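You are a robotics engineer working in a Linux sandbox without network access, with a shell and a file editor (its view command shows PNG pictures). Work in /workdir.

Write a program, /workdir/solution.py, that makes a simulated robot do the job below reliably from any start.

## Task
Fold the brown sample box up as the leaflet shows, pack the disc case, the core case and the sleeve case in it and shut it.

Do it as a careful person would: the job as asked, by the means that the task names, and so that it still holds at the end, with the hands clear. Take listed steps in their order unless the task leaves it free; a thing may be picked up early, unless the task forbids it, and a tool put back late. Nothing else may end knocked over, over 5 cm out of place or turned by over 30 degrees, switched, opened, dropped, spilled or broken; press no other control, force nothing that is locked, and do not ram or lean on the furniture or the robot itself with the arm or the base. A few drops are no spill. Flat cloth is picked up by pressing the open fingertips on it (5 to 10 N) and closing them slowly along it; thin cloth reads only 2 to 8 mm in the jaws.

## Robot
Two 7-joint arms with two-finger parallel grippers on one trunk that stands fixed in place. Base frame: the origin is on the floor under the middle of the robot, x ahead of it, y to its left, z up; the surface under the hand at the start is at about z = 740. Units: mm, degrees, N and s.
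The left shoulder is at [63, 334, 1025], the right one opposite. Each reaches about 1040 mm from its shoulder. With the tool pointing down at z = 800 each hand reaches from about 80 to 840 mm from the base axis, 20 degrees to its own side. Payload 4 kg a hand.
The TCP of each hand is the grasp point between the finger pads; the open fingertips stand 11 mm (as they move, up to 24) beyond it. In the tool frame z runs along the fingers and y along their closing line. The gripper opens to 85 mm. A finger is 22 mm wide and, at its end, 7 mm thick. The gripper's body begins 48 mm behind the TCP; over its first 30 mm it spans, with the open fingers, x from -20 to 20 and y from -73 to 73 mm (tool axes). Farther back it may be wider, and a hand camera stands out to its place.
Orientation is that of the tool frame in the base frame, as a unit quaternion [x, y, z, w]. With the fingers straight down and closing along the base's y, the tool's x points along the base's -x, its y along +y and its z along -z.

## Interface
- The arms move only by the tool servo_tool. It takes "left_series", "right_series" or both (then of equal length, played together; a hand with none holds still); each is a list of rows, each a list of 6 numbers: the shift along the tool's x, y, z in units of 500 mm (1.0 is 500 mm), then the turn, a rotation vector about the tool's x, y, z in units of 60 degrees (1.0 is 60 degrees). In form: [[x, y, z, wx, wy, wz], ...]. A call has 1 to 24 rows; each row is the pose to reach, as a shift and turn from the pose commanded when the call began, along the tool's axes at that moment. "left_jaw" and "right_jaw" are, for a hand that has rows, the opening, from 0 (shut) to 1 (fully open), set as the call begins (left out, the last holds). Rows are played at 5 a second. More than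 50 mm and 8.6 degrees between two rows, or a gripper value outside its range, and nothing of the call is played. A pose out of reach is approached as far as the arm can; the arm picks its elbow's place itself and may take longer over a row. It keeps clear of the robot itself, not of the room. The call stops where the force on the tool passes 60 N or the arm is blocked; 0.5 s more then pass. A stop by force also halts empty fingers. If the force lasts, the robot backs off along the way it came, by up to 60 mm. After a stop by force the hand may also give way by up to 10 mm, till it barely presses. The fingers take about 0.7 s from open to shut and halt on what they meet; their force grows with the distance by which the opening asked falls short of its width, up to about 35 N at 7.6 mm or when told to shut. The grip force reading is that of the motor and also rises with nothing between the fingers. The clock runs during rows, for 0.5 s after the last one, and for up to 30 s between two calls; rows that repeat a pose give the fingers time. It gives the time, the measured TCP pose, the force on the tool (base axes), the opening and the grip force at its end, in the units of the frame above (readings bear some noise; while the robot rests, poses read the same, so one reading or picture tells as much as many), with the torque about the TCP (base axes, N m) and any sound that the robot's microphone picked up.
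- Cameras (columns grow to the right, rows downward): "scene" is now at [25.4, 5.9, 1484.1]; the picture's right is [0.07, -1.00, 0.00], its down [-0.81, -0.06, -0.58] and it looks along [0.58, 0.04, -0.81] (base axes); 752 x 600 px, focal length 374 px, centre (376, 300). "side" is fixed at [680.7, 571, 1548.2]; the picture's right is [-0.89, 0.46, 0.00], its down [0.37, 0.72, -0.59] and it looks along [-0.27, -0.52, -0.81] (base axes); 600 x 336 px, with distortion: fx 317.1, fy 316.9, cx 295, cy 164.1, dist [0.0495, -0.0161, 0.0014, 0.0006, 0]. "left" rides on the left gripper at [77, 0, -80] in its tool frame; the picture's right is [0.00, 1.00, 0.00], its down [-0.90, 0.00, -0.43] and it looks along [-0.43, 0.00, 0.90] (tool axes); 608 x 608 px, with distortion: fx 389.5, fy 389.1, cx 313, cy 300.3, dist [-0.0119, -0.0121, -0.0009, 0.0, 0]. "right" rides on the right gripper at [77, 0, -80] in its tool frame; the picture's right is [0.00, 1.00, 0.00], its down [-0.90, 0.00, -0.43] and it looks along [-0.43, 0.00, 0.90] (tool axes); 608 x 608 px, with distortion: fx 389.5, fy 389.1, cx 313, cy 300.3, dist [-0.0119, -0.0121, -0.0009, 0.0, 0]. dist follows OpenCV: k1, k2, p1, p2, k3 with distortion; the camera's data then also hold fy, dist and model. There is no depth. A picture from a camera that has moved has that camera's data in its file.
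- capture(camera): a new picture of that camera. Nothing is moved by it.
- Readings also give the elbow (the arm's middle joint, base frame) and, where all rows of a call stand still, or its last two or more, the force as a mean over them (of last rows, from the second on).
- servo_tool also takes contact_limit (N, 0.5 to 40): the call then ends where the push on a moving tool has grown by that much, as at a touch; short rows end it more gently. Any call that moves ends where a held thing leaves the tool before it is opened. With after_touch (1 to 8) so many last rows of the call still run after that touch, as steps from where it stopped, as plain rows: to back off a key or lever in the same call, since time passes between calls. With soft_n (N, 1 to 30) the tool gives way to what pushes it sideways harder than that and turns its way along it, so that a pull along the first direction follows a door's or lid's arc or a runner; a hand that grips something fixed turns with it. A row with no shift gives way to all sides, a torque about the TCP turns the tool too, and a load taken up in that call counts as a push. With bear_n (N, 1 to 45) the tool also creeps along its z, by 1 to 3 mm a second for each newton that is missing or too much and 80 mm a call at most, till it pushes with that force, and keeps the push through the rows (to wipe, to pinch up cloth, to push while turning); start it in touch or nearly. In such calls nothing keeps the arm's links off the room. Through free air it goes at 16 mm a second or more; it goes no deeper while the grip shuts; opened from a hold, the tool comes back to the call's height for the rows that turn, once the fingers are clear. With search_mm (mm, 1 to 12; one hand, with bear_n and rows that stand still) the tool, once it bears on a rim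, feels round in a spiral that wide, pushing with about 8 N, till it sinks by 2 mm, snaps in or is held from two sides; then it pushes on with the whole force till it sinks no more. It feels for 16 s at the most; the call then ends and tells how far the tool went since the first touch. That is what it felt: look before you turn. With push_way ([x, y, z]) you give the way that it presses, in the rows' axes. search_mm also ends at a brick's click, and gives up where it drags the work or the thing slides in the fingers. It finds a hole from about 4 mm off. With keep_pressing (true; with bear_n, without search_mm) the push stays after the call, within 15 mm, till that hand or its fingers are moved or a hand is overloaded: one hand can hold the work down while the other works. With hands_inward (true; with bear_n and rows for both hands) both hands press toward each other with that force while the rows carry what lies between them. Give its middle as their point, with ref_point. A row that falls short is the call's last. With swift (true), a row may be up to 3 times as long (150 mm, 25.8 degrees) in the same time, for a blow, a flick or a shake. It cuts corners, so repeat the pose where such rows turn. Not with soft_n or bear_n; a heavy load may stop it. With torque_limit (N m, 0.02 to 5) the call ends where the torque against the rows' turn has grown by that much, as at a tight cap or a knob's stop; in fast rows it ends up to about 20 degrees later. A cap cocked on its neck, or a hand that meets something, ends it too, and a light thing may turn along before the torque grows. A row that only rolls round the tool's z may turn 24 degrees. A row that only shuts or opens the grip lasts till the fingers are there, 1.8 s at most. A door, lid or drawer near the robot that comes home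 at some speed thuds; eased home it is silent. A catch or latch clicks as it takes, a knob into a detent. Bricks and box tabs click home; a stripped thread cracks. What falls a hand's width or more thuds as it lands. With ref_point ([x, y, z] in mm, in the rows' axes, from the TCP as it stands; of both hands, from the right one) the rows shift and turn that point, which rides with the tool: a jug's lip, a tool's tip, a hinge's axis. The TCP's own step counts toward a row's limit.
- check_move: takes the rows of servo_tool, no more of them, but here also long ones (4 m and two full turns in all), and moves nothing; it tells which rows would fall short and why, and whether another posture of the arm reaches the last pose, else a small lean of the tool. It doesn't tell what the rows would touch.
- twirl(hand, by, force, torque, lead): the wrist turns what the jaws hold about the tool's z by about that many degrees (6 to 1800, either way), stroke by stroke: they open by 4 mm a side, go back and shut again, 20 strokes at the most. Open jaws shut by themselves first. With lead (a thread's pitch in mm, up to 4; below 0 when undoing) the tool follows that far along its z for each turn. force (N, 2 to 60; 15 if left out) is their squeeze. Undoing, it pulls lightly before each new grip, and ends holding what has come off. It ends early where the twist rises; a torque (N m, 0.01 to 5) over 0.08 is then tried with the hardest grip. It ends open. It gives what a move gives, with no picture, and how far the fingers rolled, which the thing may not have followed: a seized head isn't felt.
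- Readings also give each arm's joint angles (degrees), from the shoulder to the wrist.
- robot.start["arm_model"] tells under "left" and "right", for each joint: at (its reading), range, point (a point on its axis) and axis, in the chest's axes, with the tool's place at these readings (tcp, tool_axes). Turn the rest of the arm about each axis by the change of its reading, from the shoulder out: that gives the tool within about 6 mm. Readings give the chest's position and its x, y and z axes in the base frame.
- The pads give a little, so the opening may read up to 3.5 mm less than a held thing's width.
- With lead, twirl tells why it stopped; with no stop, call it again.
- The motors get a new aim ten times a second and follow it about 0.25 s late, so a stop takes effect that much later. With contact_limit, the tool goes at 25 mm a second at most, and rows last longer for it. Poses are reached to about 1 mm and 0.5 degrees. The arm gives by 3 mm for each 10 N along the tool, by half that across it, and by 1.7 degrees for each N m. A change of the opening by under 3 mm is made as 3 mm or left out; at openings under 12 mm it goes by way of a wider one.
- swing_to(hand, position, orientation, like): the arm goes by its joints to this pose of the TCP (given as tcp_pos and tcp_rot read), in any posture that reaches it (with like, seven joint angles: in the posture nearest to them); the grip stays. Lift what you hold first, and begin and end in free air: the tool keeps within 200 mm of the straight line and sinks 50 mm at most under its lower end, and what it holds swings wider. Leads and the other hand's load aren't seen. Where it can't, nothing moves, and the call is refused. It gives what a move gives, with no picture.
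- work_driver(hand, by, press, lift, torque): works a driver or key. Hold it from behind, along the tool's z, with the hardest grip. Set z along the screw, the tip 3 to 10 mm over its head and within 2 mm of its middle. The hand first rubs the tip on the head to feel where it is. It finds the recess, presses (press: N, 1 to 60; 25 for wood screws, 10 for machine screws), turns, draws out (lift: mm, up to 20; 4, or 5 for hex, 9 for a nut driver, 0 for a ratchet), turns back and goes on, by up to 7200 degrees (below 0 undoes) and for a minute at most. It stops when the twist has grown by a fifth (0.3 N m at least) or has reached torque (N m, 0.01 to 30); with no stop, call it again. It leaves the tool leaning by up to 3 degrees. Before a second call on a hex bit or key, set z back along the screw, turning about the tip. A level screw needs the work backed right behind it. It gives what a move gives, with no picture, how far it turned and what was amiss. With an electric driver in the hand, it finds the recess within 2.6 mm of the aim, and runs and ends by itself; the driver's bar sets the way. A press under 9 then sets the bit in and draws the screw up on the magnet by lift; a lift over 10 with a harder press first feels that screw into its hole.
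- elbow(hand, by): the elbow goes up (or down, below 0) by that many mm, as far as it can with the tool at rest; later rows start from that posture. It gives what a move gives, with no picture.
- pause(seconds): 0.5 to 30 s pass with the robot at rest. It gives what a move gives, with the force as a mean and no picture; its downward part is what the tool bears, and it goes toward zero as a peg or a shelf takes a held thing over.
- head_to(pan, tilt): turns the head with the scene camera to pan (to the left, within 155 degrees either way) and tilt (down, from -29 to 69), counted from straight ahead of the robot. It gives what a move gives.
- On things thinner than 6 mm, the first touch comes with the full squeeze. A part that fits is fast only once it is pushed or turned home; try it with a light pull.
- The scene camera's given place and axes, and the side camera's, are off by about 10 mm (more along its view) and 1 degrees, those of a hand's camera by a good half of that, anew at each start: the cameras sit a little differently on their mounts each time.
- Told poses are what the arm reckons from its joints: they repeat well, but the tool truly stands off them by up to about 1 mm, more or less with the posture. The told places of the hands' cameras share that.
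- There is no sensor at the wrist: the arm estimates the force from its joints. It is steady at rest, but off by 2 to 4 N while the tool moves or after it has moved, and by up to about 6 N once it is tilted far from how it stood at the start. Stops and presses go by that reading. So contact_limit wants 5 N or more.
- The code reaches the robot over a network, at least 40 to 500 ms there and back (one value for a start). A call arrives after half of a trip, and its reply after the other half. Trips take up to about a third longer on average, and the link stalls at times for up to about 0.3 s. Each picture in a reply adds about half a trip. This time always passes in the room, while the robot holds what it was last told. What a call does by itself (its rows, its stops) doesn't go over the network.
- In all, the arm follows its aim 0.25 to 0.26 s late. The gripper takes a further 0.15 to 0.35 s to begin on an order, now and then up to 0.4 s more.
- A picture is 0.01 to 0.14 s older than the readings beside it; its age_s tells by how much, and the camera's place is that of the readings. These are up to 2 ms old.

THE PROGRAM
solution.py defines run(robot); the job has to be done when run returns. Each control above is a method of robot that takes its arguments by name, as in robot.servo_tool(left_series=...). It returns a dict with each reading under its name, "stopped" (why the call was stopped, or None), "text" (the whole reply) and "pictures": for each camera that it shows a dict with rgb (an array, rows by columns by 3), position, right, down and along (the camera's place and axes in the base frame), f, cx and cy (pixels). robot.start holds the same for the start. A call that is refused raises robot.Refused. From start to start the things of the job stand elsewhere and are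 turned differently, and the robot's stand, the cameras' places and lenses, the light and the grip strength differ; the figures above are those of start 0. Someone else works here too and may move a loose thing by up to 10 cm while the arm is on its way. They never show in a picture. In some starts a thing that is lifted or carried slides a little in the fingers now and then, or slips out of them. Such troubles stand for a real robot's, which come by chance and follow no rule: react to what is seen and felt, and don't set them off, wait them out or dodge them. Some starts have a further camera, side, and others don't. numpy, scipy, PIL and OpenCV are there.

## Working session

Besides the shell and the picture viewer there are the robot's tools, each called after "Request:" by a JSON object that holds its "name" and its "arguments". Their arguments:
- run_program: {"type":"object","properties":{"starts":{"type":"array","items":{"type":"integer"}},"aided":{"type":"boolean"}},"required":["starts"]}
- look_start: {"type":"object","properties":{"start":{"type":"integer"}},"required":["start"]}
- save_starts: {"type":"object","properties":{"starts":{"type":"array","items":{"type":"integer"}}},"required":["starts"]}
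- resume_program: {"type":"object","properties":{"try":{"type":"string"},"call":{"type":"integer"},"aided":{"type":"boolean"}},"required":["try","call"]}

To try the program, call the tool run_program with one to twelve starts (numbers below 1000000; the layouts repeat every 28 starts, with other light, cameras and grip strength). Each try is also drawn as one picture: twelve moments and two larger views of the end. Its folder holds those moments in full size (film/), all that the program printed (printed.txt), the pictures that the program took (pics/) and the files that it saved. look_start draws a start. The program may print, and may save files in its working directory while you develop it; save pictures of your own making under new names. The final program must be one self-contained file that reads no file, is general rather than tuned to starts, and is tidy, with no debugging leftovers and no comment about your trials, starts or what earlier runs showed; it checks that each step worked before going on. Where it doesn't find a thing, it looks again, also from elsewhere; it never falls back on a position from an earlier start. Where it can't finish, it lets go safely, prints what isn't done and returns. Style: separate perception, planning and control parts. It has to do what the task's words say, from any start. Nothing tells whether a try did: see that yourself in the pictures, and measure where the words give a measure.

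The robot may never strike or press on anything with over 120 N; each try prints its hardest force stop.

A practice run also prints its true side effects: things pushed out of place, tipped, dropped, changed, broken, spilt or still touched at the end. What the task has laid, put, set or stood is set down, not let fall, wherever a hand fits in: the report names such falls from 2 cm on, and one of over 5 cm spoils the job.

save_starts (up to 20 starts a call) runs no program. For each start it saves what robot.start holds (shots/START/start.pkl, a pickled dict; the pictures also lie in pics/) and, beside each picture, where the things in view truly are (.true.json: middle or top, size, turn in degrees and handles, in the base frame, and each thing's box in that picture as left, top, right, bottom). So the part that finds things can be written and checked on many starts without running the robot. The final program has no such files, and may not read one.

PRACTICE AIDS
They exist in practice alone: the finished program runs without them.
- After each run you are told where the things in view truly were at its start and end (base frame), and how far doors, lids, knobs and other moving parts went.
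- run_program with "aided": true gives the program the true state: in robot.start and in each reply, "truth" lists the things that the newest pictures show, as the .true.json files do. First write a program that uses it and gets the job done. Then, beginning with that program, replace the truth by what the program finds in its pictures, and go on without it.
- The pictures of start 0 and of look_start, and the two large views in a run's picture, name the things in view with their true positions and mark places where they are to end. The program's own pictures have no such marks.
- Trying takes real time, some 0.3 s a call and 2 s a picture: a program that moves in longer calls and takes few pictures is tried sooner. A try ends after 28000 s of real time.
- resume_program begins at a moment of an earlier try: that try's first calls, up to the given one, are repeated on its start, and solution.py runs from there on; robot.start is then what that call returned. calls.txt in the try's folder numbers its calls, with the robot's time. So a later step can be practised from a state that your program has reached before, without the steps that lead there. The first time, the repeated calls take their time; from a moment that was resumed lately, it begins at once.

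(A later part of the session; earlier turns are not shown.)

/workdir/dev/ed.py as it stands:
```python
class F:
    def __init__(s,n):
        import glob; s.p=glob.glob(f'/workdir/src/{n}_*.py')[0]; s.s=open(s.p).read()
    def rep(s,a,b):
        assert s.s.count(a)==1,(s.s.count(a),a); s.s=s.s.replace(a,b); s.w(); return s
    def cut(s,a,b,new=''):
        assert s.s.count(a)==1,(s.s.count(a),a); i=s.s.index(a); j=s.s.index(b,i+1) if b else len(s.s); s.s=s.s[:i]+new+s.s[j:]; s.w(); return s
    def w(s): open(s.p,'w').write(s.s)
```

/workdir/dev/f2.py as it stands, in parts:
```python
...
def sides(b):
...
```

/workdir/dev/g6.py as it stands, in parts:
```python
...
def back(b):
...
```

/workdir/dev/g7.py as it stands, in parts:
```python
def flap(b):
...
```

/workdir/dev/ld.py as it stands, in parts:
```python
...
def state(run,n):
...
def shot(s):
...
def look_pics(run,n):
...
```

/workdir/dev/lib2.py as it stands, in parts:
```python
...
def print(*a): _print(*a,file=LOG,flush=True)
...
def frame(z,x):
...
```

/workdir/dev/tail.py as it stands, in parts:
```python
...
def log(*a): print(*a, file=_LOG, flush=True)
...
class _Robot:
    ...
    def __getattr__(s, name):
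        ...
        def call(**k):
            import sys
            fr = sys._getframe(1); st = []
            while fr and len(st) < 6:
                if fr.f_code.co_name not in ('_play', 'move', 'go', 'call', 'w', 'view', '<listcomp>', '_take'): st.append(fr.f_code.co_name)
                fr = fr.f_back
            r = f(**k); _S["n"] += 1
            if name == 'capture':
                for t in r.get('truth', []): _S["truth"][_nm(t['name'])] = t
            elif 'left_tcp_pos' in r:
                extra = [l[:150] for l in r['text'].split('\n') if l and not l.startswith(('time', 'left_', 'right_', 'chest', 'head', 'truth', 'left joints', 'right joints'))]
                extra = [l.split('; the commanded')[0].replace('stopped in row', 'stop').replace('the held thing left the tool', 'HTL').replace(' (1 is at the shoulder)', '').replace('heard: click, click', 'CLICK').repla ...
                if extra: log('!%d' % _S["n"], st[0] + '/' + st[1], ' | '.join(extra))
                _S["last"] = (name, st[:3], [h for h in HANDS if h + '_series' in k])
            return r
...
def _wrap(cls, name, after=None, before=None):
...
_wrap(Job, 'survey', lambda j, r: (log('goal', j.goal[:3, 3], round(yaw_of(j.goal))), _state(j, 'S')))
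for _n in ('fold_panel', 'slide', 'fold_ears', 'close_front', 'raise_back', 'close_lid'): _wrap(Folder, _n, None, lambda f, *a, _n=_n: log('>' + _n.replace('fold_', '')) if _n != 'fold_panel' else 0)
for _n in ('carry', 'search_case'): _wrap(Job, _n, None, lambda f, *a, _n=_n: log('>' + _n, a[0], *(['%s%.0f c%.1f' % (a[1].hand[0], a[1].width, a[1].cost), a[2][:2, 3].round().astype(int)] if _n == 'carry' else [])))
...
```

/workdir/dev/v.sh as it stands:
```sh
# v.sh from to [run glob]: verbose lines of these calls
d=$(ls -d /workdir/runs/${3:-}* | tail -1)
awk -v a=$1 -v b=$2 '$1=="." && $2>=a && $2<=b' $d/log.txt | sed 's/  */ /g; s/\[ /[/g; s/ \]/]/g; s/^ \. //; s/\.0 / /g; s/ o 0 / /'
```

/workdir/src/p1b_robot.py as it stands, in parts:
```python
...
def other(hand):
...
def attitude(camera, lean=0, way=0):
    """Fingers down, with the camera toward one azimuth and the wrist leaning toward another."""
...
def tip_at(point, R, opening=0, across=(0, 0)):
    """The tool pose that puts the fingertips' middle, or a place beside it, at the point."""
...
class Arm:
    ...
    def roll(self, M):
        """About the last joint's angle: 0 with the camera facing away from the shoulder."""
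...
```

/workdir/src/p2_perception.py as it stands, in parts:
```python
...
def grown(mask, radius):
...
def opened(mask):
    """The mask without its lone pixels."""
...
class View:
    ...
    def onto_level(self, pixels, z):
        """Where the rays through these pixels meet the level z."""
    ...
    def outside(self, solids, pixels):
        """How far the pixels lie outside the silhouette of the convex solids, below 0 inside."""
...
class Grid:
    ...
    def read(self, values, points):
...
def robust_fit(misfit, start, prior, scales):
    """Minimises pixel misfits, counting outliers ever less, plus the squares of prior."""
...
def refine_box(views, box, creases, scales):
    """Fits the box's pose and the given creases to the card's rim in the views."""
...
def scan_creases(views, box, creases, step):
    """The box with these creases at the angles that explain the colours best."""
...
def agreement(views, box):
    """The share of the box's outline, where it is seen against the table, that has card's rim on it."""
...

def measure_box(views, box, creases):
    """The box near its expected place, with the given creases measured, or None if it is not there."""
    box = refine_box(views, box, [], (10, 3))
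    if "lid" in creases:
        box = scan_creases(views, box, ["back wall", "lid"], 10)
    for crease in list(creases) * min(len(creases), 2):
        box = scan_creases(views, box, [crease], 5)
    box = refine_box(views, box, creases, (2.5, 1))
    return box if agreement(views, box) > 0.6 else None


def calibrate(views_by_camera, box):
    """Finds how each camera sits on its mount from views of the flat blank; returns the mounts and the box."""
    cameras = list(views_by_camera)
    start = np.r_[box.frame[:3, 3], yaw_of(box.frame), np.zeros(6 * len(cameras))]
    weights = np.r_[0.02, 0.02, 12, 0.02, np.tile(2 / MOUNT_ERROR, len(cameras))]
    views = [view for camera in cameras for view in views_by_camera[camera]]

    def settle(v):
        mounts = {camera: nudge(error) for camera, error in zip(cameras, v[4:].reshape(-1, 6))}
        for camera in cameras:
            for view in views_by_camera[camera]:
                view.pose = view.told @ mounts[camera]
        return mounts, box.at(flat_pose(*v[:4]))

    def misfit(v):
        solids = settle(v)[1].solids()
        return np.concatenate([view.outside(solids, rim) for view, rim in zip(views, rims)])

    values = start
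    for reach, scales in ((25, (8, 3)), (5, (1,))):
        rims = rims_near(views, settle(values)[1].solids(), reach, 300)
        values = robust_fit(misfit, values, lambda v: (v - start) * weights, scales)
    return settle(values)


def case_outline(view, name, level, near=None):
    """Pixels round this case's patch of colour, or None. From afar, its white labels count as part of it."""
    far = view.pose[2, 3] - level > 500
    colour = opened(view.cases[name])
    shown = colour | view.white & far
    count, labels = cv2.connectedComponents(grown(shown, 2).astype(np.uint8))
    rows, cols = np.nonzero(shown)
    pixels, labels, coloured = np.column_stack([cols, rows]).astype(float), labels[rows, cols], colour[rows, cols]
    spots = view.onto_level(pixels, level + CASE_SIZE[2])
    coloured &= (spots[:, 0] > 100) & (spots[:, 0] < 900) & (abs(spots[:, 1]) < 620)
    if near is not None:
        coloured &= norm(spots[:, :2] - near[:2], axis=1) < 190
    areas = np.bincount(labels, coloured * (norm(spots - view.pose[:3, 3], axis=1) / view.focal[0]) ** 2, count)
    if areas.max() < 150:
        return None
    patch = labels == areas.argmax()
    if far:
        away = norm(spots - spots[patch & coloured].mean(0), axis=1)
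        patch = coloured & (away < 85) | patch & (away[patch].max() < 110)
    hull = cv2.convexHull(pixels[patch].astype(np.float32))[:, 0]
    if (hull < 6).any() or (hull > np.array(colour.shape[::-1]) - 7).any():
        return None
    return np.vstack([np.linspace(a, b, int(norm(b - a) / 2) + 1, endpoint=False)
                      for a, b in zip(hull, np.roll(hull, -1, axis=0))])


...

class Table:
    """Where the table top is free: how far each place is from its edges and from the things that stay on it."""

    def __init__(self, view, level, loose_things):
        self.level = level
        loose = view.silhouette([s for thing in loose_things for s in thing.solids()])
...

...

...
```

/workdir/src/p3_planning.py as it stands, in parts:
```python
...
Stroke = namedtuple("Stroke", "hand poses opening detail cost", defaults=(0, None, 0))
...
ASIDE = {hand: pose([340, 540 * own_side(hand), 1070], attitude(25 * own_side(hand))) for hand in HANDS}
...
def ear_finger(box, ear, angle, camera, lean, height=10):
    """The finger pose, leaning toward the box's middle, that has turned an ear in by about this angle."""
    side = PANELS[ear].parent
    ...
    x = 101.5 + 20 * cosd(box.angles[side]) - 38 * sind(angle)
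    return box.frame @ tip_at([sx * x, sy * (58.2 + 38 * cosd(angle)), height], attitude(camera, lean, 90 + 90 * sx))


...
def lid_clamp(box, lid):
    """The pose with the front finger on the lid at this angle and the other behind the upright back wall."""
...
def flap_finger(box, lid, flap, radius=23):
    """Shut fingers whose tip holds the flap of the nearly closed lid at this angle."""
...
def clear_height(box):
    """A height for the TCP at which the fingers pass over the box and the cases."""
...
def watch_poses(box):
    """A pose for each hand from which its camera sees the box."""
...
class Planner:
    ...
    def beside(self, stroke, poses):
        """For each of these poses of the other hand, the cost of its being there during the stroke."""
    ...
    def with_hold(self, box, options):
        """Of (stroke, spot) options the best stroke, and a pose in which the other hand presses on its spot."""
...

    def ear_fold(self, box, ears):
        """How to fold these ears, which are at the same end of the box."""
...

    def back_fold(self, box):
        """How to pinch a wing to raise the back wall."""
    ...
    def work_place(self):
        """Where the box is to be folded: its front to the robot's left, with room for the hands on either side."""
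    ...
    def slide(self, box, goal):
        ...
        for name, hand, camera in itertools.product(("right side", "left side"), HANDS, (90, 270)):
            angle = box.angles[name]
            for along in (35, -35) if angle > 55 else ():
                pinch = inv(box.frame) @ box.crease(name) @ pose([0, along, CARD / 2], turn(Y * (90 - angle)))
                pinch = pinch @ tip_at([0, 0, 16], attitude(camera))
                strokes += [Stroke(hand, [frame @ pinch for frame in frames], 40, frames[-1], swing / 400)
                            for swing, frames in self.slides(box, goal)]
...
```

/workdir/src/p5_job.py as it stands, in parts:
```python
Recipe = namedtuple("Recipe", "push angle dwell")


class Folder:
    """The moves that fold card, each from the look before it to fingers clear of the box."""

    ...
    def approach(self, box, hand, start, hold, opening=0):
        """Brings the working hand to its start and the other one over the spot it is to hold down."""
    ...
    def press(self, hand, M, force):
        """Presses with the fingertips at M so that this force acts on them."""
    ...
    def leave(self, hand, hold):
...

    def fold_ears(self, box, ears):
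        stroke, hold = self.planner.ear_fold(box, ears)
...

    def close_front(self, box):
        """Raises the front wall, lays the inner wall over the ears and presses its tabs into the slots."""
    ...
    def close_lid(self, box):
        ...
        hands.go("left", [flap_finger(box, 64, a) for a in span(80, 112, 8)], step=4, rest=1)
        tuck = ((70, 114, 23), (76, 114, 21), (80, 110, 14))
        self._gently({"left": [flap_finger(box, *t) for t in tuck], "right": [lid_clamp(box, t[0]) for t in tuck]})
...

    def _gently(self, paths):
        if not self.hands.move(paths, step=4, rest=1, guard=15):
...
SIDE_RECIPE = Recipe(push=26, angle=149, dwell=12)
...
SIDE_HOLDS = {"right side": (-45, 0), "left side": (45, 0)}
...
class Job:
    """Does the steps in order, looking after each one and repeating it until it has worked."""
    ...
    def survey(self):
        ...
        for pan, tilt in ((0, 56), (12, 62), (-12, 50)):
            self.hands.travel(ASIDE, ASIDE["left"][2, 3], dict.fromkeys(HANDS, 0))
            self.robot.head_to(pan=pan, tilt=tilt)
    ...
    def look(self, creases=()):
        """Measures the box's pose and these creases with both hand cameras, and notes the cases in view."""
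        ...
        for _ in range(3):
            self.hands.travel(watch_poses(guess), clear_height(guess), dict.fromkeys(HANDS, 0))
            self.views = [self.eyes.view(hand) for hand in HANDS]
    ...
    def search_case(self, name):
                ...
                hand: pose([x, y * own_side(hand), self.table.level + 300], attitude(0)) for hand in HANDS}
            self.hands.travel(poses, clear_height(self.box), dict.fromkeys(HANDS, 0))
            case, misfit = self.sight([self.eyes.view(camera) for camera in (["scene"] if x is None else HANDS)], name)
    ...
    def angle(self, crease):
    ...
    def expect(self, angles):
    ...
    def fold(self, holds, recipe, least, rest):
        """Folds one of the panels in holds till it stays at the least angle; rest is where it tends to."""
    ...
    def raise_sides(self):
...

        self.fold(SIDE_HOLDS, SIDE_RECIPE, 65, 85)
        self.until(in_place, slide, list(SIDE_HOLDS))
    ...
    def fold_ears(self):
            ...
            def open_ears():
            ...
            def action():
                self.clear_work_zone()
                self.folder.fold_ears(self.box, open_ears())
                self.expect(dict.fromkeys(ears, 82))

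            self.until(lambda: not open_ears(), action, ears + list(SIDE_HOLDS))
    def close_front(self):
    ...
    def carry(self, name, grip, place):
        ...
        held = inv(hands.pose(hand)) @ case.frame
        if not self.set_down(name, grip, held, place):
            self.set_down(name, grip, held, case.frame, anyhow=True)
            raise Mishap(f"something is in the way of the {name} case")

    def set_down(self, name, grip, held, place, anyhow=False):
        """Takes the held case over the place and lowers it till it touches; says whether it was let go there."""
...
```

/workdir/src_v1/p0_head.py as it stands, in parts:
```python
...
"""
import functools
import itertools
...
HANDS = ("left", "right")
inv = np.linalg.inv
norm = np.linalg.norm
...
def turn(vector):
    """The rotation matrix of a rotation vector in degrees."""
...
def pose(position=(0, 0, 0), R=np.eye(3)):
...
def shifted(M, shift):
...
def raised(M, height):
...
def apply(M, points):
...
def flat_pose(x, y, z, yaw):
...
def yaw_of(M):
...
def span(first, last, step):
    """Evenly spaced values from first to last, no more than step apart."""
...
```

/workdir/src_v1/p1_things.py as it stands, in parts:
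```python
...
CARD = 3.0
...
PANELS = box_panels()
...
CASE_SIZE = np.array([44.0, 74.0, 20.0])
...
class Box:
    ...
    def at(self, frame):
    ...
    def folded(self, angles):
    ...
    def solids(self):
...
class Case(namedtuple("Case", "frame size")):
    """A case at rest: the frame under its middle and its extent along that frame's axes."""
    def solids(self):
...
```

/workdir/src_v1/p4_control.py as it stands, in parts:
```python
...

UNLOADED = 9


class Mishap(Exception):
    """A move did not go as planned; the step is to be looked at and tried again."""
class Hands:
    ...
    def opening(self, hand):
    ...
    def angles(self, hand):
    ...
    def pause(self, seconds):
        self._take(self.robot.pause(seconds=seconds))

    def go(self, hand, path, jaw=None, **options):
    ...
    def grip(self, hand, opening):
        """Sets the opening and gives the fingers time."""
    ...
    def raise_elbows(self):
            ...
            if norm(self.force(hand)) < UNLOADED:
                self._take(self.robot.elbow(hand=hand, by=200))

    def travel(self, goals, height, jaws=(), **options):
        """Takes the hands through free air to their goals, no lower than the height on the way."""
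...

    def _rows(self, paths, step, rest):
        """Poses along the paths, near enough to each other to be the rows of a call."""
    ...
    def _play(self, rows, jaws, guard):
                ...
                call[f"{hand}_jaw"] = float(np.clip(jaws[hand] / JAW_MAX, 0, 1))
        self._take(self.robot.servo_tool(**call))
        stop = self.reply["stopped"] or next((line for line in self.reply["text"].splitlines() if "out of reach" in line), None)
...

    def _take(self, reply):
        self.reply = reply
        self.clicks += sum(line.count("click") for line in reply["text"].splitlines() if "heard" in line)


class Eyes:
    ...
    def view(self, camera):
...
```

View /workdir/pics/m.png

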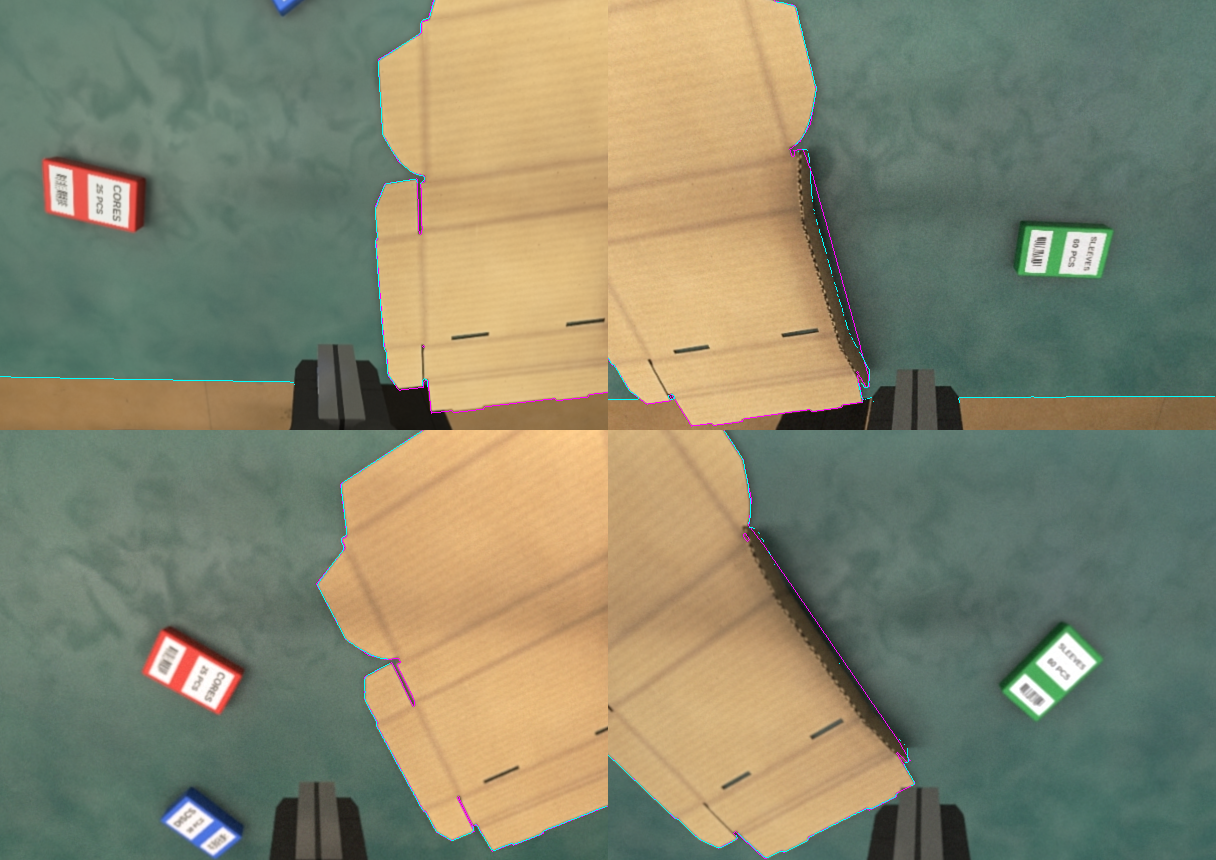

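```bash
cd /workdir; bash dev/v.sh 56 68 047_start2 | cut -c1-170; echo; grep -h "travel/survey" runs/047_start2/log.txt runs/047_start4/log.txt | sed 's/.* \([lr]\) tip.* q /\1 /' | head -16; python3 - <<'E'
import glob,re,numpy as np
for h in 'lr':
    Q=[]
    for f in glob.glob('/workdir/runs/04[67]*/log.txt'):
        if 'start2' in f: continue
        for l in open(f):
            m=re.search(r' %s tip .* q \[(.*)\]'%h,l)
            if m: Q.append(list(map(int,m[1].split())))
    Q=np.array(Q); print(h,len(Q)); print(np.percentile(Q,[0,1,50,99,100],axis=0).round())
E
```

```text
56 134.2 travel/slide r tip [122.4 34.7 52.1] e [-1. -0.3 -1.] F [-2 1 0] o 40 q [1 52 -19 79 -8 58 20]
56 134.2 travel/slide l tip [-538.7 173.7 305.9] e [-0.2 0.3 -0.4] F [2 -1 0] q [-36 6 1 96 0 78 13]
57 136.8 slide/slide r tip [107.6 34.8 16.7] e [-0.2 -0.2 0.4] F [0 0 0] o 40 q [3 54 -19 81 -8 53 20]
58 139.4 grip/slide r tip [107.9 34.7 16.7] e [0.1 -0.3 0.4] F [0 0 1] o 2.9 q [3 54 -19 81 -8 53 20]
59 144.4 slide/slide r tip [-95.9 -100.6 18.5] e [0.3 0.1 1.2] F [1 0 0] o 2.9 q [39 48 -44 120 -98 -53 -51]
60 146.9 grip/slide r tip [-95.9 -100.5 18.6] e [0.4 0.1 1.3] F [1 0 0] o 40 q [39 48 -44 120 -98 -53 -51]
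61 148.2 slide/slide r tip [-104.6 -116.3 58.7] e [0.5 -0.4 1.] F [0 0 0] o 40 q [39 42 -48 120 -106 -55 -46]
62 152.6 travel/look l tip [-17. -141.7 230.3] e [-2. 0.4 -1.] F [-1 0 1] q [2 18 -23 96 8 67 -27]
62 152.6 travel/look r tip [-15.4 238.8 231.6] e [-0.4 0.9 0.3] F [0 -2 0] q [-25 54 -98 95 -127 -94 107]
65 159.2 travel/approach r tip [99.5 84. 130.8] e [-59.6 84. 66.2] F [0 -1 0] q [11 87 -120 107 -103 -117 175]
65 159.2 travel/approach l tip [-38.4 -52.8 130.2] e [15.8 -43.8 64.1] F [1 2 0] q [5 38 -19 88 -6 63 -48]
68 163.7 travel/approach l tip [-41.2 -49.3 124.9] e [12.7 -40.1 101.9] F [0 0 0] q [12 38 -9 87 -13 64 -44]
68 163.7 travel/approach r tip [102.8 82.9 130.] e [-56.3 82.9 110.] F [0 0 0] q [11 87 -120 107 -103 -117 175]

l [-48   6 -21  96   2  78  33]
r [-33   3  -6  99   0  78  34]
l [-50   6 -15  96   2  78  10]
r [-37   6   0  96   0  78  12]
l [-27  31 -50  96  -5  54  66]
r [-12  27 -34  96 -14  54  69]
l [  24   25    1   86    0   69 -103]
r [  36   27   13   83   -6   70 -103]
l [  4  25 -16  85   7  71 -21]
r [ 17  26  -4  82   2  72 -21]
l [-26   5   0  97   0  78  40]
r [-48   6 -24  96   2  78  38]
l [-30   6   7  96  -1  78  13]
r [-51   6 -16  96   2  78  10]
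l [ -9  15 -22 110 -28  53  84]
r [-27  22 -51 108 -13  48  67]
l 1425
[[ -92.    3. -107.   22.  -78.  -16. -176.]
 [ -49.    5.  -80.   58.  -69.   -3. -141.]
 [  24.   39.   -2.   98.    0.   48.  -23.]
 [  79.   65.   52.  145.   90.   82.  101.]
 [  88.   74.   73.  145.  103.   98.  115.]]
r 1240
[[ -94.  -16.  -97.   42. -152.  -91. -127.]
 [ -33.    5.  -53.   50. -100.  -12. -108.]
 [  27.   40.    5.   98.   -8.   52.   -4.]
 [  80.   66.   65.  135.   74.   79.  135.]
 [  93.   68.   99.  145.   92.   87.  151.]]
```

```bash
cd /workdir; cat dev/e1.py | head -30; ls runs/047_start2/*.pkl | head -8; python3 - <<'E'
exec(open('/workdir/dev/ed.py').read())
F('p4').rep('''    def travel(self, goals, height''','''    def unflip(self, hand):
        """Swings an arm whose wrist has bent over backwards, where it soon meets its limits, into the usual posture."""
        if self.angles(hand)[5] < -20:
            goal = raised(ASIDE[hand], 80)
            self.go(hand, raised(self.aim[hand], goal[2, 3] - self.aim[hand][2, 3]))
            self._take(self.robot.swing_to(hand=hand, position=goal[:3, 3].tolist(), like=USUAL_POSTURE,
                                           orientation=Rotation.from_matrix(goal[:3, :3]).as_quat().tolist()))
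            self.aim[hand] = self.pose(hand)

    def travel(self, goals, height''').rep('''UNLOADED = 9
''','''UNLOADED = 9
USUAL_POSTURE = [0, 20, 0, 90, 0, 70, 0]
''')
E
cat > dev/e8.py <<'E'

def run(robot):
    job = Job(_Robot(robot)); h = job.hands
    log(h.angles('right'))
    h.unflip('right'); log(h.reply['text'][:900]); log(h.angles('right'), h.pose('right')[:3,3])
    job.look(); log(h.angles('right'))
E
EXTRA=dev/e8.py python3 dev/build.py 0 0 runs/047_start2/state64.pkl
```

```text
def run(robot):
    job = Job(_Robot(robot)); h = job.hands; box = job.box
    h.aim['right'] = h.loaded('right', h.pose('right'), h.force('right'))
    cam = round(heading_and_tilt((inv(box.frame) @ h.pose('left'))[:3, :3])[0] / 90) * 90; print('cam', cam)
    for a in range(-45, 136, 15):
        h.go('left', ear_finger(box, 'right front ear', a, cam, 0), step=11, rest=1)
        if a >= 0:
            job.eyes.view('right' if a % 45 else 'left'); T = _S['truth']
            print(a, h.force('left').round(), [(_AB[k], round(T[k]['now'])) for k in ('right side', 'right front ear', 'front wall') if k in T])
            _S['truth'].clear()
runs/047_start2/state109.pkl
runs/047_start2/state125.pkl
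runs/047_start2/state13.pkl
runs/047_start2/state137.pkl
runs/047_start2/state149.pkl
runs/047_start2/state163.pkl
runs/047_start2/state186.pkl
runs/047_start2/state202.pkl
1818 lines
```

Request:
{"name": "resume_program", "arguments": {"try": "047_start2", "call": 61, "aided": true}}

```text
start 2: the program ran to its end; ended at 169 s after 5 calls; force stops 0; side effects: none; picture: runs/050_start2/film.png
truly, at the start (base frame, mm): brown sample box middle [457.0, -13.0, 741.0], turned -60.0 degrees; disc case middle [325.0, 316.0, 750.0], turned -46.0 degrees; brown sample box inside top [459.0, -12.0, 743.0], turned -60.0 degrees; core case middle [490.0, 244.0, 750.0], turned 148.0 degrees; sleeve case middle [486.0, -241.0, 750.0], turned -131.0 degrees; brown sample box left lid wing middle [542.0, 165.0, 741.0], turned to 0.0 degrees (shut 90.0, open 0.0); brown sample box left back ear middle [468.0, 133.0, 741.0], turned to 0.0 degrees (shut 90.0, open 0.0); brown sample box right front ear middle [445.0, -161.0, 741.0], turned to -0.0 degrees (shut 90.0, open 0.0); brown sample box left side middle [397.0, 93.0, 741.0], turned to 0.0 degrees (shut 90.0, open 0.0); brown sample box right side middle [518.0, -119.0, 741.0], turned to 0.0 degrees (shut 90.0, open 0.0); brown sample box front wall middle [386.0, -54.0, 741.0], turned to -0.0 degrees (shut 90.0, open 0.0); brown sample box wall top middle [365.0, -66.0, 741.0], turned to -0.0 degrees (shut 90.0, open 0.0); brown sample box inner wall middle [345.0, -77.0, 741.0], turned to 0.0 degrees (shut 90.0, open 0.0); brown sample box lid middle [596.0, 66.0, 741.0], turned to -0.0 degrees (shut 90.0, open 0.0); brown sample box back wall middle [529.0, 28.0, 741.0], turned to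 -0.0 degrees (shut 90.0, open 0.0); brown sample box lid flap middle [659.0, 102.0, 741.0], turned to 0.0 degrees (shut 90.0, open 0.0)
truly, at the end (base frame, mm): brown sample box middle [430.0, 54.0, 742.0], turned -180.0 degrees; disc case middle [325.0, 316.0, 750.0], turned -46.0 degrees; brown sample box inside top [430.0, 52.0, 743.0], turned -180.0 degrees; core case middle [492.0, 304.0, 750.0], turned 148.0 degrees; sleeve case middle [492.0, -287.0, 750.0], turned -131.0 degrees; brown sample box lid flap middle [430.0, -178.0, 742.0], turned to -0.0 degrees (shut 90.0, open 0.0); brown sample box inner wall middle [429.0, 184.0, 742.0], turned to 0.0 degrees (shut 90.0, open 0.0); brown sample box wall top middle [430.0, 160.0, 742.0], turned to 0.0 degrees (shut 90.0, open 0.0); brown sample box front wall middle [430.0, 136.0, 742.0], turned to 0.2 degrees (shut 90.0, open 0.0); brown sample box lid middle [430.0, -105.0, 742.0], turned to 0.2 degrees (shut 90.0, open 0.0); brown sample box right front ear middle [317.0, 137.0, 759.0], turned to -8.7 degrees (shut 90.0, open 0.0); brown sample box left front ear middle [552.0, 138.0, 742.0], turned to 0.3 degrees (shut 90.0, open 0.0); brown sample box left lid wing middle [542.0, -107.0, 742.0], turned to 0.1 degrees (shut 90.0, open 0.0); brown sample box right lid wing middle [318.0, -108.0, 742.0], turned to 0.0 degrees (shut 90.0, open 0.0); brown sample box back wall middle [430.0, -28.0, 742.0], turned to -0.3 degrees (shut 90.0, open 0.0); brown sample box right side middle [321.0, 54.0, 761.0], turned to 68.7 degrees (shut 90.0, open 0.0)
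truly, parts that move: brown sample box left lid wing turns from 90 (shut) to 0 (open) degrees: 0 at the start, 0 to 0.1 on the way, 0.1 at the end; brown sample box left back ear turns from 90 (shut) to 0 (open) degrees: 0 at the start, 0 to 0.2 on the way, 0.2 at the end; brown sample box right front ear turns from 90 (shut) to 0 (open) degrees: -0 at the start, -21.9 to -0 on the way, -8.7 at the end; brown sample box left side turns from 90 (shut) to 0 (open) degrees: 0 at the start, 0 to 0.3 on the way, 0.3 at the end; brown sample box right side turns from 90 (shut) to 0 (open) degrees: 0 at the start, 0 to 143.7 on the way, 68.7 at the end; brown sample box front wall turns from 90 (shut) to 0 (open) degrees: -0 at the start, -0 to 0.2 on the way, 0.2 at the end; brown sample box wall top turns from 90 (shut) to 0 (open) degrees: -0 at the start, -0 to -0 on the way, 0 at the end; brown sample box inner wall turns from 90 (shut) to 0 (open) degrees: 0 at the start, 0 to 0 on the way, 0 at the end
```

```bash
cd /workdir; cat $(ls -d runs/* | tail -1)/log.txt | cut -c1-200
```

```text
[39.1, 41.9, -47.5, 119.6, -106.0, -54.8, -46.4]
     . 65 150.8 unflip/run r tip [125.1  33.2 388.4] e [-0.6 -1.1  0.2] F [0 0 0] o 40.0 q [  21   18  -70   82 -140  -91    1]
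time: 164.3
left_tcp_pos: [340.4, 540.1, 1069.4]
left_tcp_rot: [0.977, 0.213, 0.003, 0.001]
left_contact_force: [-0.1, -0.7, 1.2]
left_torque: [-0.01, -0.05, -0.04]
left_opening: 0.0
left_gripper_force: 26.6
left_joint angles: [-36.0, 5.6, 1.4, 96.3, -0.4, 77.9, 13.0]
left_elbow: [90.0, 359.2, 1444.0]
right_tcp_pos: [340.1, -539.8, 1150.8]
right_tcp_rot: [0.976, -0.217, 0.002, -0.001]
right_contact_force: [0.1, 0.3, -0.6]
right_torque: [0.04, 0.11, 0.05]
right_opening: 40.0
right_gripper_force: 0.1
right_joint angles: [-21.6, 4.5, 17.4, 82.8, -1.6, 92.7, 13.9]
right_elbow: [90.1, -348.1, 1443.9]
chest position: [-0.2, -0.1, 1024.8]
chest axes: [[1.0, 0.0, 0.0], [0.0, 1.0, 0.0], [0.0, 0.0, 1.0]]
head pan, tilt: [-0.1, 56.1]
[-21.6, 4.5, 17.4, 82.8, -1.6, 92.7, 13.9] [ 340.1 -539.8 1150.8]
     . 67 167.3 travel/look l tip [ -16.7 -142.7  230.2] e [-1.4 -0.7 -1.1] F [1 0 1] o 0.0 q [  2  19 -23  96   8  68 -27]
     . 67 167.3 travel/look r tip [-13.2 237.9 229.6] e [ 1.2 -0.2 -1.7] F [-2 -1  0] o 0.0 q [ 14  18  -9  96   3  67 -24]
L69 box[430  54]-180 d[325 315] c[492 304] s[ 491 -287]
[13.9, 17.6, -9.0, 95.9, 2.9, 67.1, -23.7]
```

```bash
cd /workdir; cat runs/049_start8/log.txt | sed 's/  */ /g; s/\[ /[/g; s/ q .*//' | cut -c1-150 | head -60
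```

```text
>close_lid
 . 263 609.4 travel/_stand_lid_up l tip [0.4 -63.2 61. ] e [0.3 0.3 0.4] F [0 -1 0] o 0.0
 . 263 609.4 travel/_stand_lid_up r tip [0.3 221.5 68.2] e [0.2 0. -0.1] F [-2 -5 1] o 60.0
 . 264 611.3 press/_stand_lid_up l tip [-0.5 -66.1 42.1] e [-2.7 -0.9 11.6] F [0 -2 25] o 0.0
 . 265 615.4 _stand_lid_up/close_lid r tip [-0.7 80.2 106.3] e [-0.7 0.4 1.1] F [-2 0 -1] o 60.0
_stand_ -1.6 BW85 LID10 FL51
 . 268 618.2 close_lid/action r tip [-0.5 46.6 75.7] e [-0.5 0.1 1.4] F [-4 -1 2] o 60.8
close_l -1.6 BW91 LID32 FL51
 . 271 622.4 _gently/close_lid r tip [-0.1 38.4 44.5] e [-0.1 -0.6 1.8] F [-1 -3 4] o 60.8
_gently -1.6 BW91 LID54 FL51
 . 274 626.1 close_lid/action l tip [-0.1 -109. 90.3] e [0. -0.1 0.7] F [0 -1 0] o 0.0
close_l -1.6 BW91 LID54 FL51
 . 277 627.9 _gently/close_lid r tip [-0.6 36.9 42.9] e [-0.6 -0.4 1.7] F [-1 -1 2] o 60.8
_gently -5.6 BW91 LID58 FL51
 . 280 631.0 close_lid/action l tip [-0.4 -70.2 74.4] e [-0.4 -1.8 -0.4] F [0 -4 1] o 0.0
close_l -5.6 BW90 LID58 FL86
 . 283 633.6 close_lid/action l tip [-0.4 -56.2 66.8] e [-0.4 -2.3 -0.1] F [-1 -5 0] o 0.0
close_l -4.6 BW88 LID60 FL112
 . 286 636.7 _gently/close_lid l tip [-0. -60.6 45.5] e [0.1 -1. -0.2] F [-1 -3 0] o 0.0
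 . 286 636.7 _gently/close_lid r tip [-1.3 34.7 39.6] e [-1.2 1. 4.2] F [1 1 6] o 62.1
_gently -4.6 BW90 LID72 FL113
 . 289 639.5 close_lid/action l tip [0.4 -119.4 70.9] e [0.5 0.1 0.2] F [-1 -1 -1] o 0.0
close_l -4.6 BW90 LID72 FL94
 . 292 642.2 _gently/level_lid r tip [-2.5 32.1 32.2] e [-2.3 -0.4 3.7] F [-2 -2 5] o 65.9
_gently -4.6 BW85 LID78 FL86
 . 296 653.7 level_lid/close_lid r tip [-0.5 43.2 53.9] e [-0.6 0.5 0.4] F [0 0 -3] o 60.8
level_l -4.6 BW90 LID65 FL64
 . 299 658.0 travel/look l tip [-13.8 -142.2 231.5] e [-0.2 -0.1 0.2] F [-1 0 0] o 0.0
 . 299 658.0 travel/look r tip [-16.3 238.7 231.7] e [0.1 1. 0.4] F [1 -1 -2] o 0.0
L301 box[476 47]180 ERR[0.5 -8.6]-0.4 BW72/51 LID21/45 FL75/64 d[531 48] c[475 48] s[420 48]
>close_lid
 . 302 663.7 travel/_stand_lid_up l tip [-0. -63.6 60. ] e [0. -0.1 -0.5] F [-1 -1 -1] o 0.0
 . 302 663.7 travel/_stand_lid_up r tip [0.2 126.4 103.7] e [0.1 0. -0.2] F [-2 -4 1] o 60.0
 . 303 665.6 press/_stand_lid_up l tip [-0.9 -65.3 46.1] e [-3.1 -0.1 15.6] F [1 -4 32] o 0.0
 . 304 667.9 _stand_lid_up/close_lid r tip [-0.7 55.7 92.9] e [-0.6 -0.3 0.2] F [0 -1 0] o 60.0
_stand_ -8.6 BW63 LID54 FL64
 . 307 670.1 close_lid/action r tip [-0.1 46.6 74.6] e [0.1 0.1 0.3] F [-1 -2 0] o 60.0
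close_l -8.6 BW68 LID59 FL64
 . 310 674.3 _gently/close_lid r tip [-0.2 38.7 44.2] e [-0.2 -0.4 1.6] F [-1 -4 5] o 60.8
_gently -8.6 BW80 LID65 FL64
 . 313 678.0 close_lid/action l tip [-0.4 -109.6 90.5] e [-0.4 -0.8 0.9] F [0 -1 0] o 0.0
close_l -8.6 BW80 LID65 FL64
 . 316 680.0 _gently/close_lid r tip [-1.1 38.2 41.8] e [-1.1 0.9 0.7] F [-1 -2 2] o 60.0
_gently -8.6 BW83 LID66 FL64
 . 319 683.0 close_lid/action l tip [-0.7 -68.7 75.7] e [-0.7 -0.4 0.9] F [0 -3 2] o 0.0
close_l -8.6 BW83 LID68 FL81
 . 322 685.6 close_lid/action l tip [-0.3 -55.4 67.1] e [-0.4 -1.5 0.2] F [0 -5 1] o 0.0
close_l -4.6 BW83 LID70 FL106
 . 325 688.6 _gently/close_lid l tip [0. -60.4 45.6] e [-0. -0.8 -0.1] F [0 -4 0] o 0.0
 . 325 688.6 _gently/close_lid r tip [-1.3 33.9 38.9] e [-1.3 0.2 3.5] F [1 0 3] o 61.1
_gently -4.6 BW85 LID80 FL105
 . 328 691.6 close_lid/action l tip [-0.7 -119.5 71.6] e [-0.7 0. 0.9] F [-1 0 0] o 0.0
close_l -4.6 BW85 LID80 FL91
 . 331 693.8 _gently/level_lid r tip [-1.6 32.1 31.5] e [-1.5 -0.5 3. ] F [2 2 4] o 61.1
_gently -4.6 BW88 LID91 FL88
 . 335 705.3 level_lid/close_lid r tip [-1. 42.8 54. ] e [-0.9 0.1 0.5] F [1 -2 -1] o 60.0
level_l -4.6 BW87 LID93 FL87
 . 338 709.6 travel/look l tip [-14.4 -142.4 231.7] e [-0.7 -0.4 0.4] F [-1 -1 1] o 0.0
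 . 338 709.6 travel/look r tip [-15.5 238.9 231.4] e [1. 1. 0.1] F [2 0 0] o 0.0
L340 ag0.87 BW87 LID91 FL89
```

```bash
cd /workdir; python3 - <<'E'
exec(open('/workdir/dev/ed.py').read())
# ---- perception
p=F('p2')
p.cut('def measure_box(','def calibrate(','''def measure_box(views, box, creases):
    """The box near its expected place, with the given creases measured, or None if it is not there."""
    def fitted(trial):
        if "lid" in creases:
            trial = scan_creases(views, trial, ["back wall", "lid"], 10)
        for crease in list(creases) * min(len(creases), 2):
            trial = scan_creases(views, trial, [crease], 5)
        return refine_box(views, trial, creases, (2.5, 1))

    starts = [refine_box(views, box, [], (10, 3))] + [box] * ("lid" in creases)
    box = max(map(fitted, starts), key=lambda fit: agreement(views, fit))
    return box if agreement(views, box) > 0.6 else None


''')
p.cut('def case_outline(','class Table:','''def case_outlines(view, name, level, near=None):
    """Pixels round each of the largest patches of this case's colour. From afar, white labels count as part of it."""
    far = view.pose[2, 3] - level > 500
    colour = opened(view.cases[name])
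    shown = colour | view.white & far
    count, labels = cv2.connectedComponents(grown(shown, 2).astype(np.uint8))
    rows, cols = np.nonzero(shown)
    pixels, labels, coloured = np.column_stack([cols, rows]).astype(float), labels[rows, cols], colour[rows, cols]
    spots = view.onto_level(pixels, level + CASE_SIZE[2])
    coloured &= (spots[:, 0] > 100) & (spots[:, 0] < 900) & (abs(spots[:, 1]) < 620)
    if near is not None:
        coloured &= norm(spots[:, :2] - near[:2], axis=1) < 190
    areas = np.bincount(labels, coloured * (norm(spots - view.pose[:3, 3], axis=1) / view.focal[0]) ** 2, count)
    for label in np.argsort(-areas)[:min(np.count_nonzero(areas > 150), 3)]:
        patch = labels == label
        if far:
            away = norm(spots - spots[patch & coloured].mean(0), axis=1)
            patch = coloured & (away < 85) | patch & (away[patch].max() < 110)
        if patch.sum() < 10:
            continue
        hull = cv2.convexHull(pixels[patch].astype(np.float32))[:, 0]
        if len(hull) > 3 and (hull >= 6).all() and (hull < np.array(colour.shape[::-1]) - 6).all():
            yield np.vstack([np.linspace(a, b, int(norm(b - a) / 2) + 1, endpoint=False)
                             for a, b in zip(hull, np.roll(hull, -1, axis=0))])


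def fit_case(view, outline, level, size, across):
    """The case of this size that best fills the outline, starting along or across it, and the misfit in mm."""
    def misfit(v):
        return view.outside(Case(flat_pose(v[0], v[1], level, v[2]), size).solids(), outline)

    (x, y), sides, angle = cv2.minAreaRect(view.onto_level(outline, level + 0.6 * size[2])[:, :2].astype(np.float32))
    v = robust_fit(misfit, (x, y, angle + 90 * ((sides[0] > sides[1]) + across)), lambda v: [], (3,))
    case = Case(flat_pose(v[0], v[1], level, v[2]), size)
    return case, np.mean(abs(misfit(v))) * norm(case.middle() - view.pose[:3, 3]) / view.focal[0]


def find_case(view, name, level):
    """The case as it lies on the level, and the misfit of its outline in mm; (None, inf) if it is not in view."""
    fits = [(None, np.inf)]
    for outline in case_outlines(view, name, level):
        fits.append(fit_case(view, outline, level, CASE_SIZE, False))
        for axes, across in itertools.product(([2, 1, 0], [2, 0, 1]), (False, True)):
            case, misfit = fit_case(view, outline, level, CASE_SIZE[axes], across)
            fits.append((case, misfit + 0.4))
    return min(fits, key=lambda fit: fit[1])


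def held_case(view, name, case, tool):
    """The case's frame in the tool's, as it is seen between the fingers, where it may have slid or tipped."""
    middle, held = apply(inv(tool), case.middle()), inv(tool) @ case.frame

    def slid(v):
        return pose(middle + v[0] * X + v[1] * Z, turn(v[2] * Y)) @ pose(-middle) @ held

    def misfit(v):
        return view.outside(Case(tool @ slid(v), case.size).solids(), outline)

    for outline in case_outlines(view, name, case.frame[2, 3] + case.size[2] - CASE_SIZE[2], case.middle()):
        slide = robust_fit(misfit, np.zeros(3), lambda v: v * 0.3, (20, 3))
        if np.mean(abs(misfit(slide))) < 7:
            return slid(slide * (abs(slide) > [3, 4, 6]))
    return held


''')
# ---- planning
p=F('p3')
p.rep('''"""The finger pose, leaning toward the box's middle, that has turned an ear in by about this angle."""''','''"""The finger pose, leaning outward like the side, that has turned an ear in by about this angle."""''')
p.rep("attitude(camera, lean, 90 + 90 * sx))","attitude(camera, lean, 90 - 90 * sx))")
p.cut('    def ear_fold(','    def back_fold(','''    def ear_fold(self, box, ear):
        """How to fold an ear."""
        spot = (0, -35 * np.sign(PANELS[ear].hinge[1]))
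        options = []
        for hand, camera, (lean, cost) in itertools.product(HANDS, (0, 90, 180, 270), ((5, 0), (0, 0.4))):
            poses = [ear_finger(box, ear, a, camera, lean) for a in (-45, 60, 135)]
            options.append((Stroke(hand, poses, 0, (camera, lean), cost), spot))
        return self.with_hold(box, options)

''')
p.rep('''            angle = box.angles[name]
            for along in (35, -35) if angle > 55 else ():
                pinch = inv(box.frame) @ box.crease(name) @ pose([0, along, CARD / 2], turn(Y * (90 - angle)))
                pinch = pinch @ tip_at([0, 0, 16], attitude(camera))
''','''            for along in (35, -35) if box.angles[name] > 45 else ():
                pinch = inv(box.frame) @ box.crease(name) @ tip_at([0, along, 17.5], attitude(camera))
''')
p.rep("[frame @ pinch for frame in frames], 40,","[frame @ pinch for frame in frames], 56,")
# ---- control
p=F('p4')
p.cut('    def unflip(','    def travel(','''    def withdraw(self, goals, height):
        """Shuts the empty hands and takes them to their goals, freeing an arm that is stuck or bent over backwards."""
        for _ in range(3):
            try:
                self.travel(goals, height, dict.fromkeys(HANDS, 0))
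                awkward = [hand for hand in HANDS if self.angles(hand)[5] < -20]
            except Mishap:
                awkward = sorted(HANDS, key=lambda hand: -self.aim[hand][2, 3])
            if not awkward:
                return
            for hand in awkward:
                with contextlib.suppress(Mishap):
                    self.go(hand, raised(self.aim[hand], ASIDE[hand][2, 3] + 80 - self.aim[hand][2, 3]))
                with contextlib.suppress(Mishap):
                    self._swing(hand, raised(ASIDE[hand], 80))
        raise Mishap("the arms are stuck")

''')
p.rep('''    def _rows(self''','''    def _swing(self, hand, M):
        self._call(self.robot.swing_to, hand=hand, position=M[:3, 3].tolist(), like=USUAL_POSTURE,
                   orientation=Rotation.from_matrix(M[:3, :3]).as_quat().tolist())
        self.aim[hand] = self.pose(hand)

    def _rows(self''')
p.rep("self._take(self.robot.pause(seconds=seconds))","self._call(self.robot.pause, seconds=seconds)")
p.rep("self._take(self.robot.elbow(hand=hand, by=200))","with contextlib.suppress(Mishap):\n                    self._call(self.robot.elbow, hand=hand, by=200)")
p.rep("self._take(self.robot.servo_tool(**call))","self._call(self.robot.servo_tool, **call)")
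p.rep('''    def _take(self, reply):
        self.reply = reply
        self.clicks += sum(line.count("click") for line in reply["text"].splitlines() if "heard" in line)
''','''    def _call(self, control, **arguments):
        try:
            self.reply = control(**arguments)
        except self.robot.Refused as refusal:
            raise Mishap(f"a move was refused ({refusal})") from refusal
        self.clicks += sum(line.count("click") for line in self.reply["text"].splitlines() if "heard" in line)
''')
F('p0').rep("import functools","import contextlib\nimport functools")
# ---- job
p=F('p5')
p.cut('    def fold_ears(self, box, ears):','    def close_front(self, box):','''    def fold_ear(self, box, ear):
        """Sweeps an ear in, well past where it is to stay, and lets it back."""
        stroke, hold = self.planner.ear_fold(box, ear)
        hand = stroke.hand

        def turning(angles, height=10):
            return [ear_finger(box, ear, a, *stroke.detail, height) for a in angles]

        self.approach(box, hand, turning([-45], 65)[0], hold)
        self.press(other(hand), hold, 25 * Z)
        self.hands.go(hand, turning([-45]), step=11)
        if not self.hands.go(hand, turning(span(-30, 135, 15)), step=11, rest=2, guard=13):
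            raise Mishap(f"the {ear} jammed")
        self.hands.go(hand, turning(span(115, 40, 20)) + turning([40], 65), step=20)
        self.leave(other(hand), hold)

''')
p.rep('''                self.folder.fold_ears(self.box, open_ears())
                self.expect(dict.fromkeys(ears, 82))
''','''                for ear in open_ears():
                    self.folder.fold_ear(self.box, ear)
                    self.expect({ear: 82})
''')
p.cut('        tuck = ((70','    def _gently(','''        self._gently({"left": [flap_finger(box, *guide) for _, guide in TUCK],
                      "right": [lid_clamp(box, lid) for lid, _ in TUCK]})
        hands.go("left", shifted(hands.aim["left"], 60 * ahead + 25 * Z), step=10)
        self._gently({"right": lid_clamp(box, 95)})
        hands.pause(15)
        hands.go("right", shifted(hands.aim["right"], 25 * Z - 10 * ahead), step=4)

''')
p.rep('''Recipe = namedtuple("Recipe", "push angle dwell")
''','''Recipe = namedtuple("Recipe", "push angle dwell")

# The lid's angle to ask for, and the lid's and flap's angles and the radius at which the other hand guides the flap.
TUCK = ((70, (70, 114, 23)), (77, (76, 114, 21)), (82, (80, 110, 14)), (87, (82, 104, 10)), (91, (83, 90, 8)))
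''')
p.rep("self.hands.travel(watch_poses(guess), clear_height(guess), dict.fromkeys(HANDS, 0))","self.hands.withdraw(watch_poses(guess), clear_height(guess))")
p.rep("self.hands.travel(poses, clear_height(self.box), dict.fromkeys(HANDS, 0))","self.hands.withdraw(poses, clear_height(self.box))")
p.rep('''self.hands.travel(ASIDE, ASIDE["left"][2, 3], dict.fromkeys(HANDS, 0))''','''self.hands.withdraw(ASIDE, ASIDE["left"][2, 3])''')
p.rep("self.fold(SIDE_HOLDS, SIDE_RECIPE, 65, 85)","self.fold(SIDE_HOLDS, SIDE_RECIPE, 55, 85)")
p.rep('''        if not self.set_down(name, grip, held, place):
            self.set_down(name, grip, held, case.frame, anyhow=True)
            raise Mishap(f"something is in the way of the {name} case")
''','''        try:
            if self.set_down(name, grip, held, place):
                return
            self.set_down(name, grip, held, case.frame, anyhow=True)
        except Mishap:
            if hands.opening(hand) > grip.width - 5:
                hands.go(hand, raised(hands.aim[hand], grip.pose[2, 3] - hands.aim[hand][2, 3]), guard=7)
            raise
        raise Mishap(f"something is in the way of the {name} case")
''')
E
sed -i "s/'fold_ears', 'close_front'/'close_front'/; s/'<listcomp>', '_take'/'<listcomp>', '_call'/" dev/tail.py
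cat >> dev/tail.py <<'E'
_wrap(Hands, '_swing', lambda h, r, hand, M: log('SWING', hand[0]))
E
cat dev/t10.py; cat > dev/t13.py <<'E'
exec(open('/workdir/dev/ld.py').read())
run=sys.argv[1]; n=int(sys.argv[2]); ps,vs,st=look_pics(run,n)
b=state('047_start8',262)['box'].folded({"back wall": 88, "lid": 91, "flap": 89})
t=time.time(); r=measure_box(vs,b,["back wall","lid","flap"]); print(time.time()-t, (inv(b.frame)@r.frame)[:2,3],[round(r.angles[k]) for k in ("back wall","lid","flap")],agreement(vs,r), agreement(vs,st['box']))
E
python3 dev/t13.py 049_start8 301; python3 dev/t13.py 049_start8 340
```

```text
exec(open('/workdir/dev/ld.py').read())
for s in map(int,sys.argv[1:]):
    b,cs,P=shot(s); g=P.work_place(); b=b.at(g).folded({'right side':85,'left side':85}); out=[]
    def c(r):
        st,h=r; hd,tl=heading_and_tilt((inv(g)@h)[:3,:3]); return '%s%s %.1f,%.1f,%.1f'%(st.hand[0],st.detail[-1],P.cost(st),P.cost(Stroke(other(st.hand),[h])),P.beside(st,[h])[0])
    for e in ('front','back'): out.append(c(P.ear_fold(b,[f'right {e} ear',f'left {e} ear'])))
    b=b.folded({**FRONT_LATCHED,'right wing':97,'left wing':97,'flap':50,'right back ear':82,'left back ear':82})
    r=P.back_fold(b); out.append(c(r)); W=cKDTree(surface_points(b.folded({'back wall':92,'lid':12})[()] if 0 else b.folded({'back wall':92,'lid':12})))
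    pts=apply(r[1],hand_shape(0)); out.append('gap %.0f'%W.query(pts[pts[:,2]>760])[0].min())
    print(s,g[:2,3],round(yaw_of(g)),' | '.join(out))
1.30039644241333 [-0.6 -4. ] [53, 44, 25] 0.9856870229007634 0.9302949061662198
1.304474115371704 [-0.5 -0. ] [87, 91, 89] 0.8698039215686274 0.8698039215686274
```

```bash
cd /workdir; cat > dev/t10.py <<'E'
exec(open('/workdir/dev/ld.py').read())
for s in map(int,sys.argv[1:]):
    b,cs,P=shot(s); g=P.work_place(); b=b.at(g).folded({'right side':85,'left side':85}); out=[]
    def c(r):
        st,h=r; return '%s%s %.1f'%(st.hand[0],st.detail[-1],P.cost(st)+P.cost(Stroke(other(st.hand),[h]))+P.beside(st,[h])[0])
    for e in ('front','back'):
        for sd in ('right','left'): out.append(c(P.ear_fold(b,f'{sd} {e} ear')))
    print(s,g[:2,3],round(yaw_of(g)),' | '.join(out))
E
python3 dev/t10.py 0 1 5 6 7 8 16 18 20 22; python3 dev/build.py
```

```text
0 [470.  55.] 180 l5 0.4 | l5 0.2 | r5 0.4 | r5 0.2
1 [465.  55.] 180 l5 0.4 | l5 0.2 | r5 0.4 | r5 0.2
5 [470.  55.] 180 l5 0.4 | l5 0.2 | r5 0.4 | r5 0.2
6 [365.  95.] 176 r5 0.6 | l5 0.3 | r5 0.3 | l5 0.9
7 [470.  55.] 180 l5 0.4 | l5 0.2 | r5 0.4 | r5 0.2
8 [470.  55.] 180 l5 0.4 | l5 0.2 | r5 0.4 | r5 0.2
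16 [365.  45.] 180 r5 0.7 | l5 1.2 | r5 0.4 | r5 0.5
18 [430.  55.] 180 l5 0.4 | l5 0.2 | r5 0.4 | r5 0.4
20 [385.  55.] 176 l0 1.1 | l5 0.2 | r5 0.4 | r5 0.6
22 [430.  55.] 180 l5 0.4 | l5 0.2 | r5 0.4 | r5 0.3
1841 lines
```

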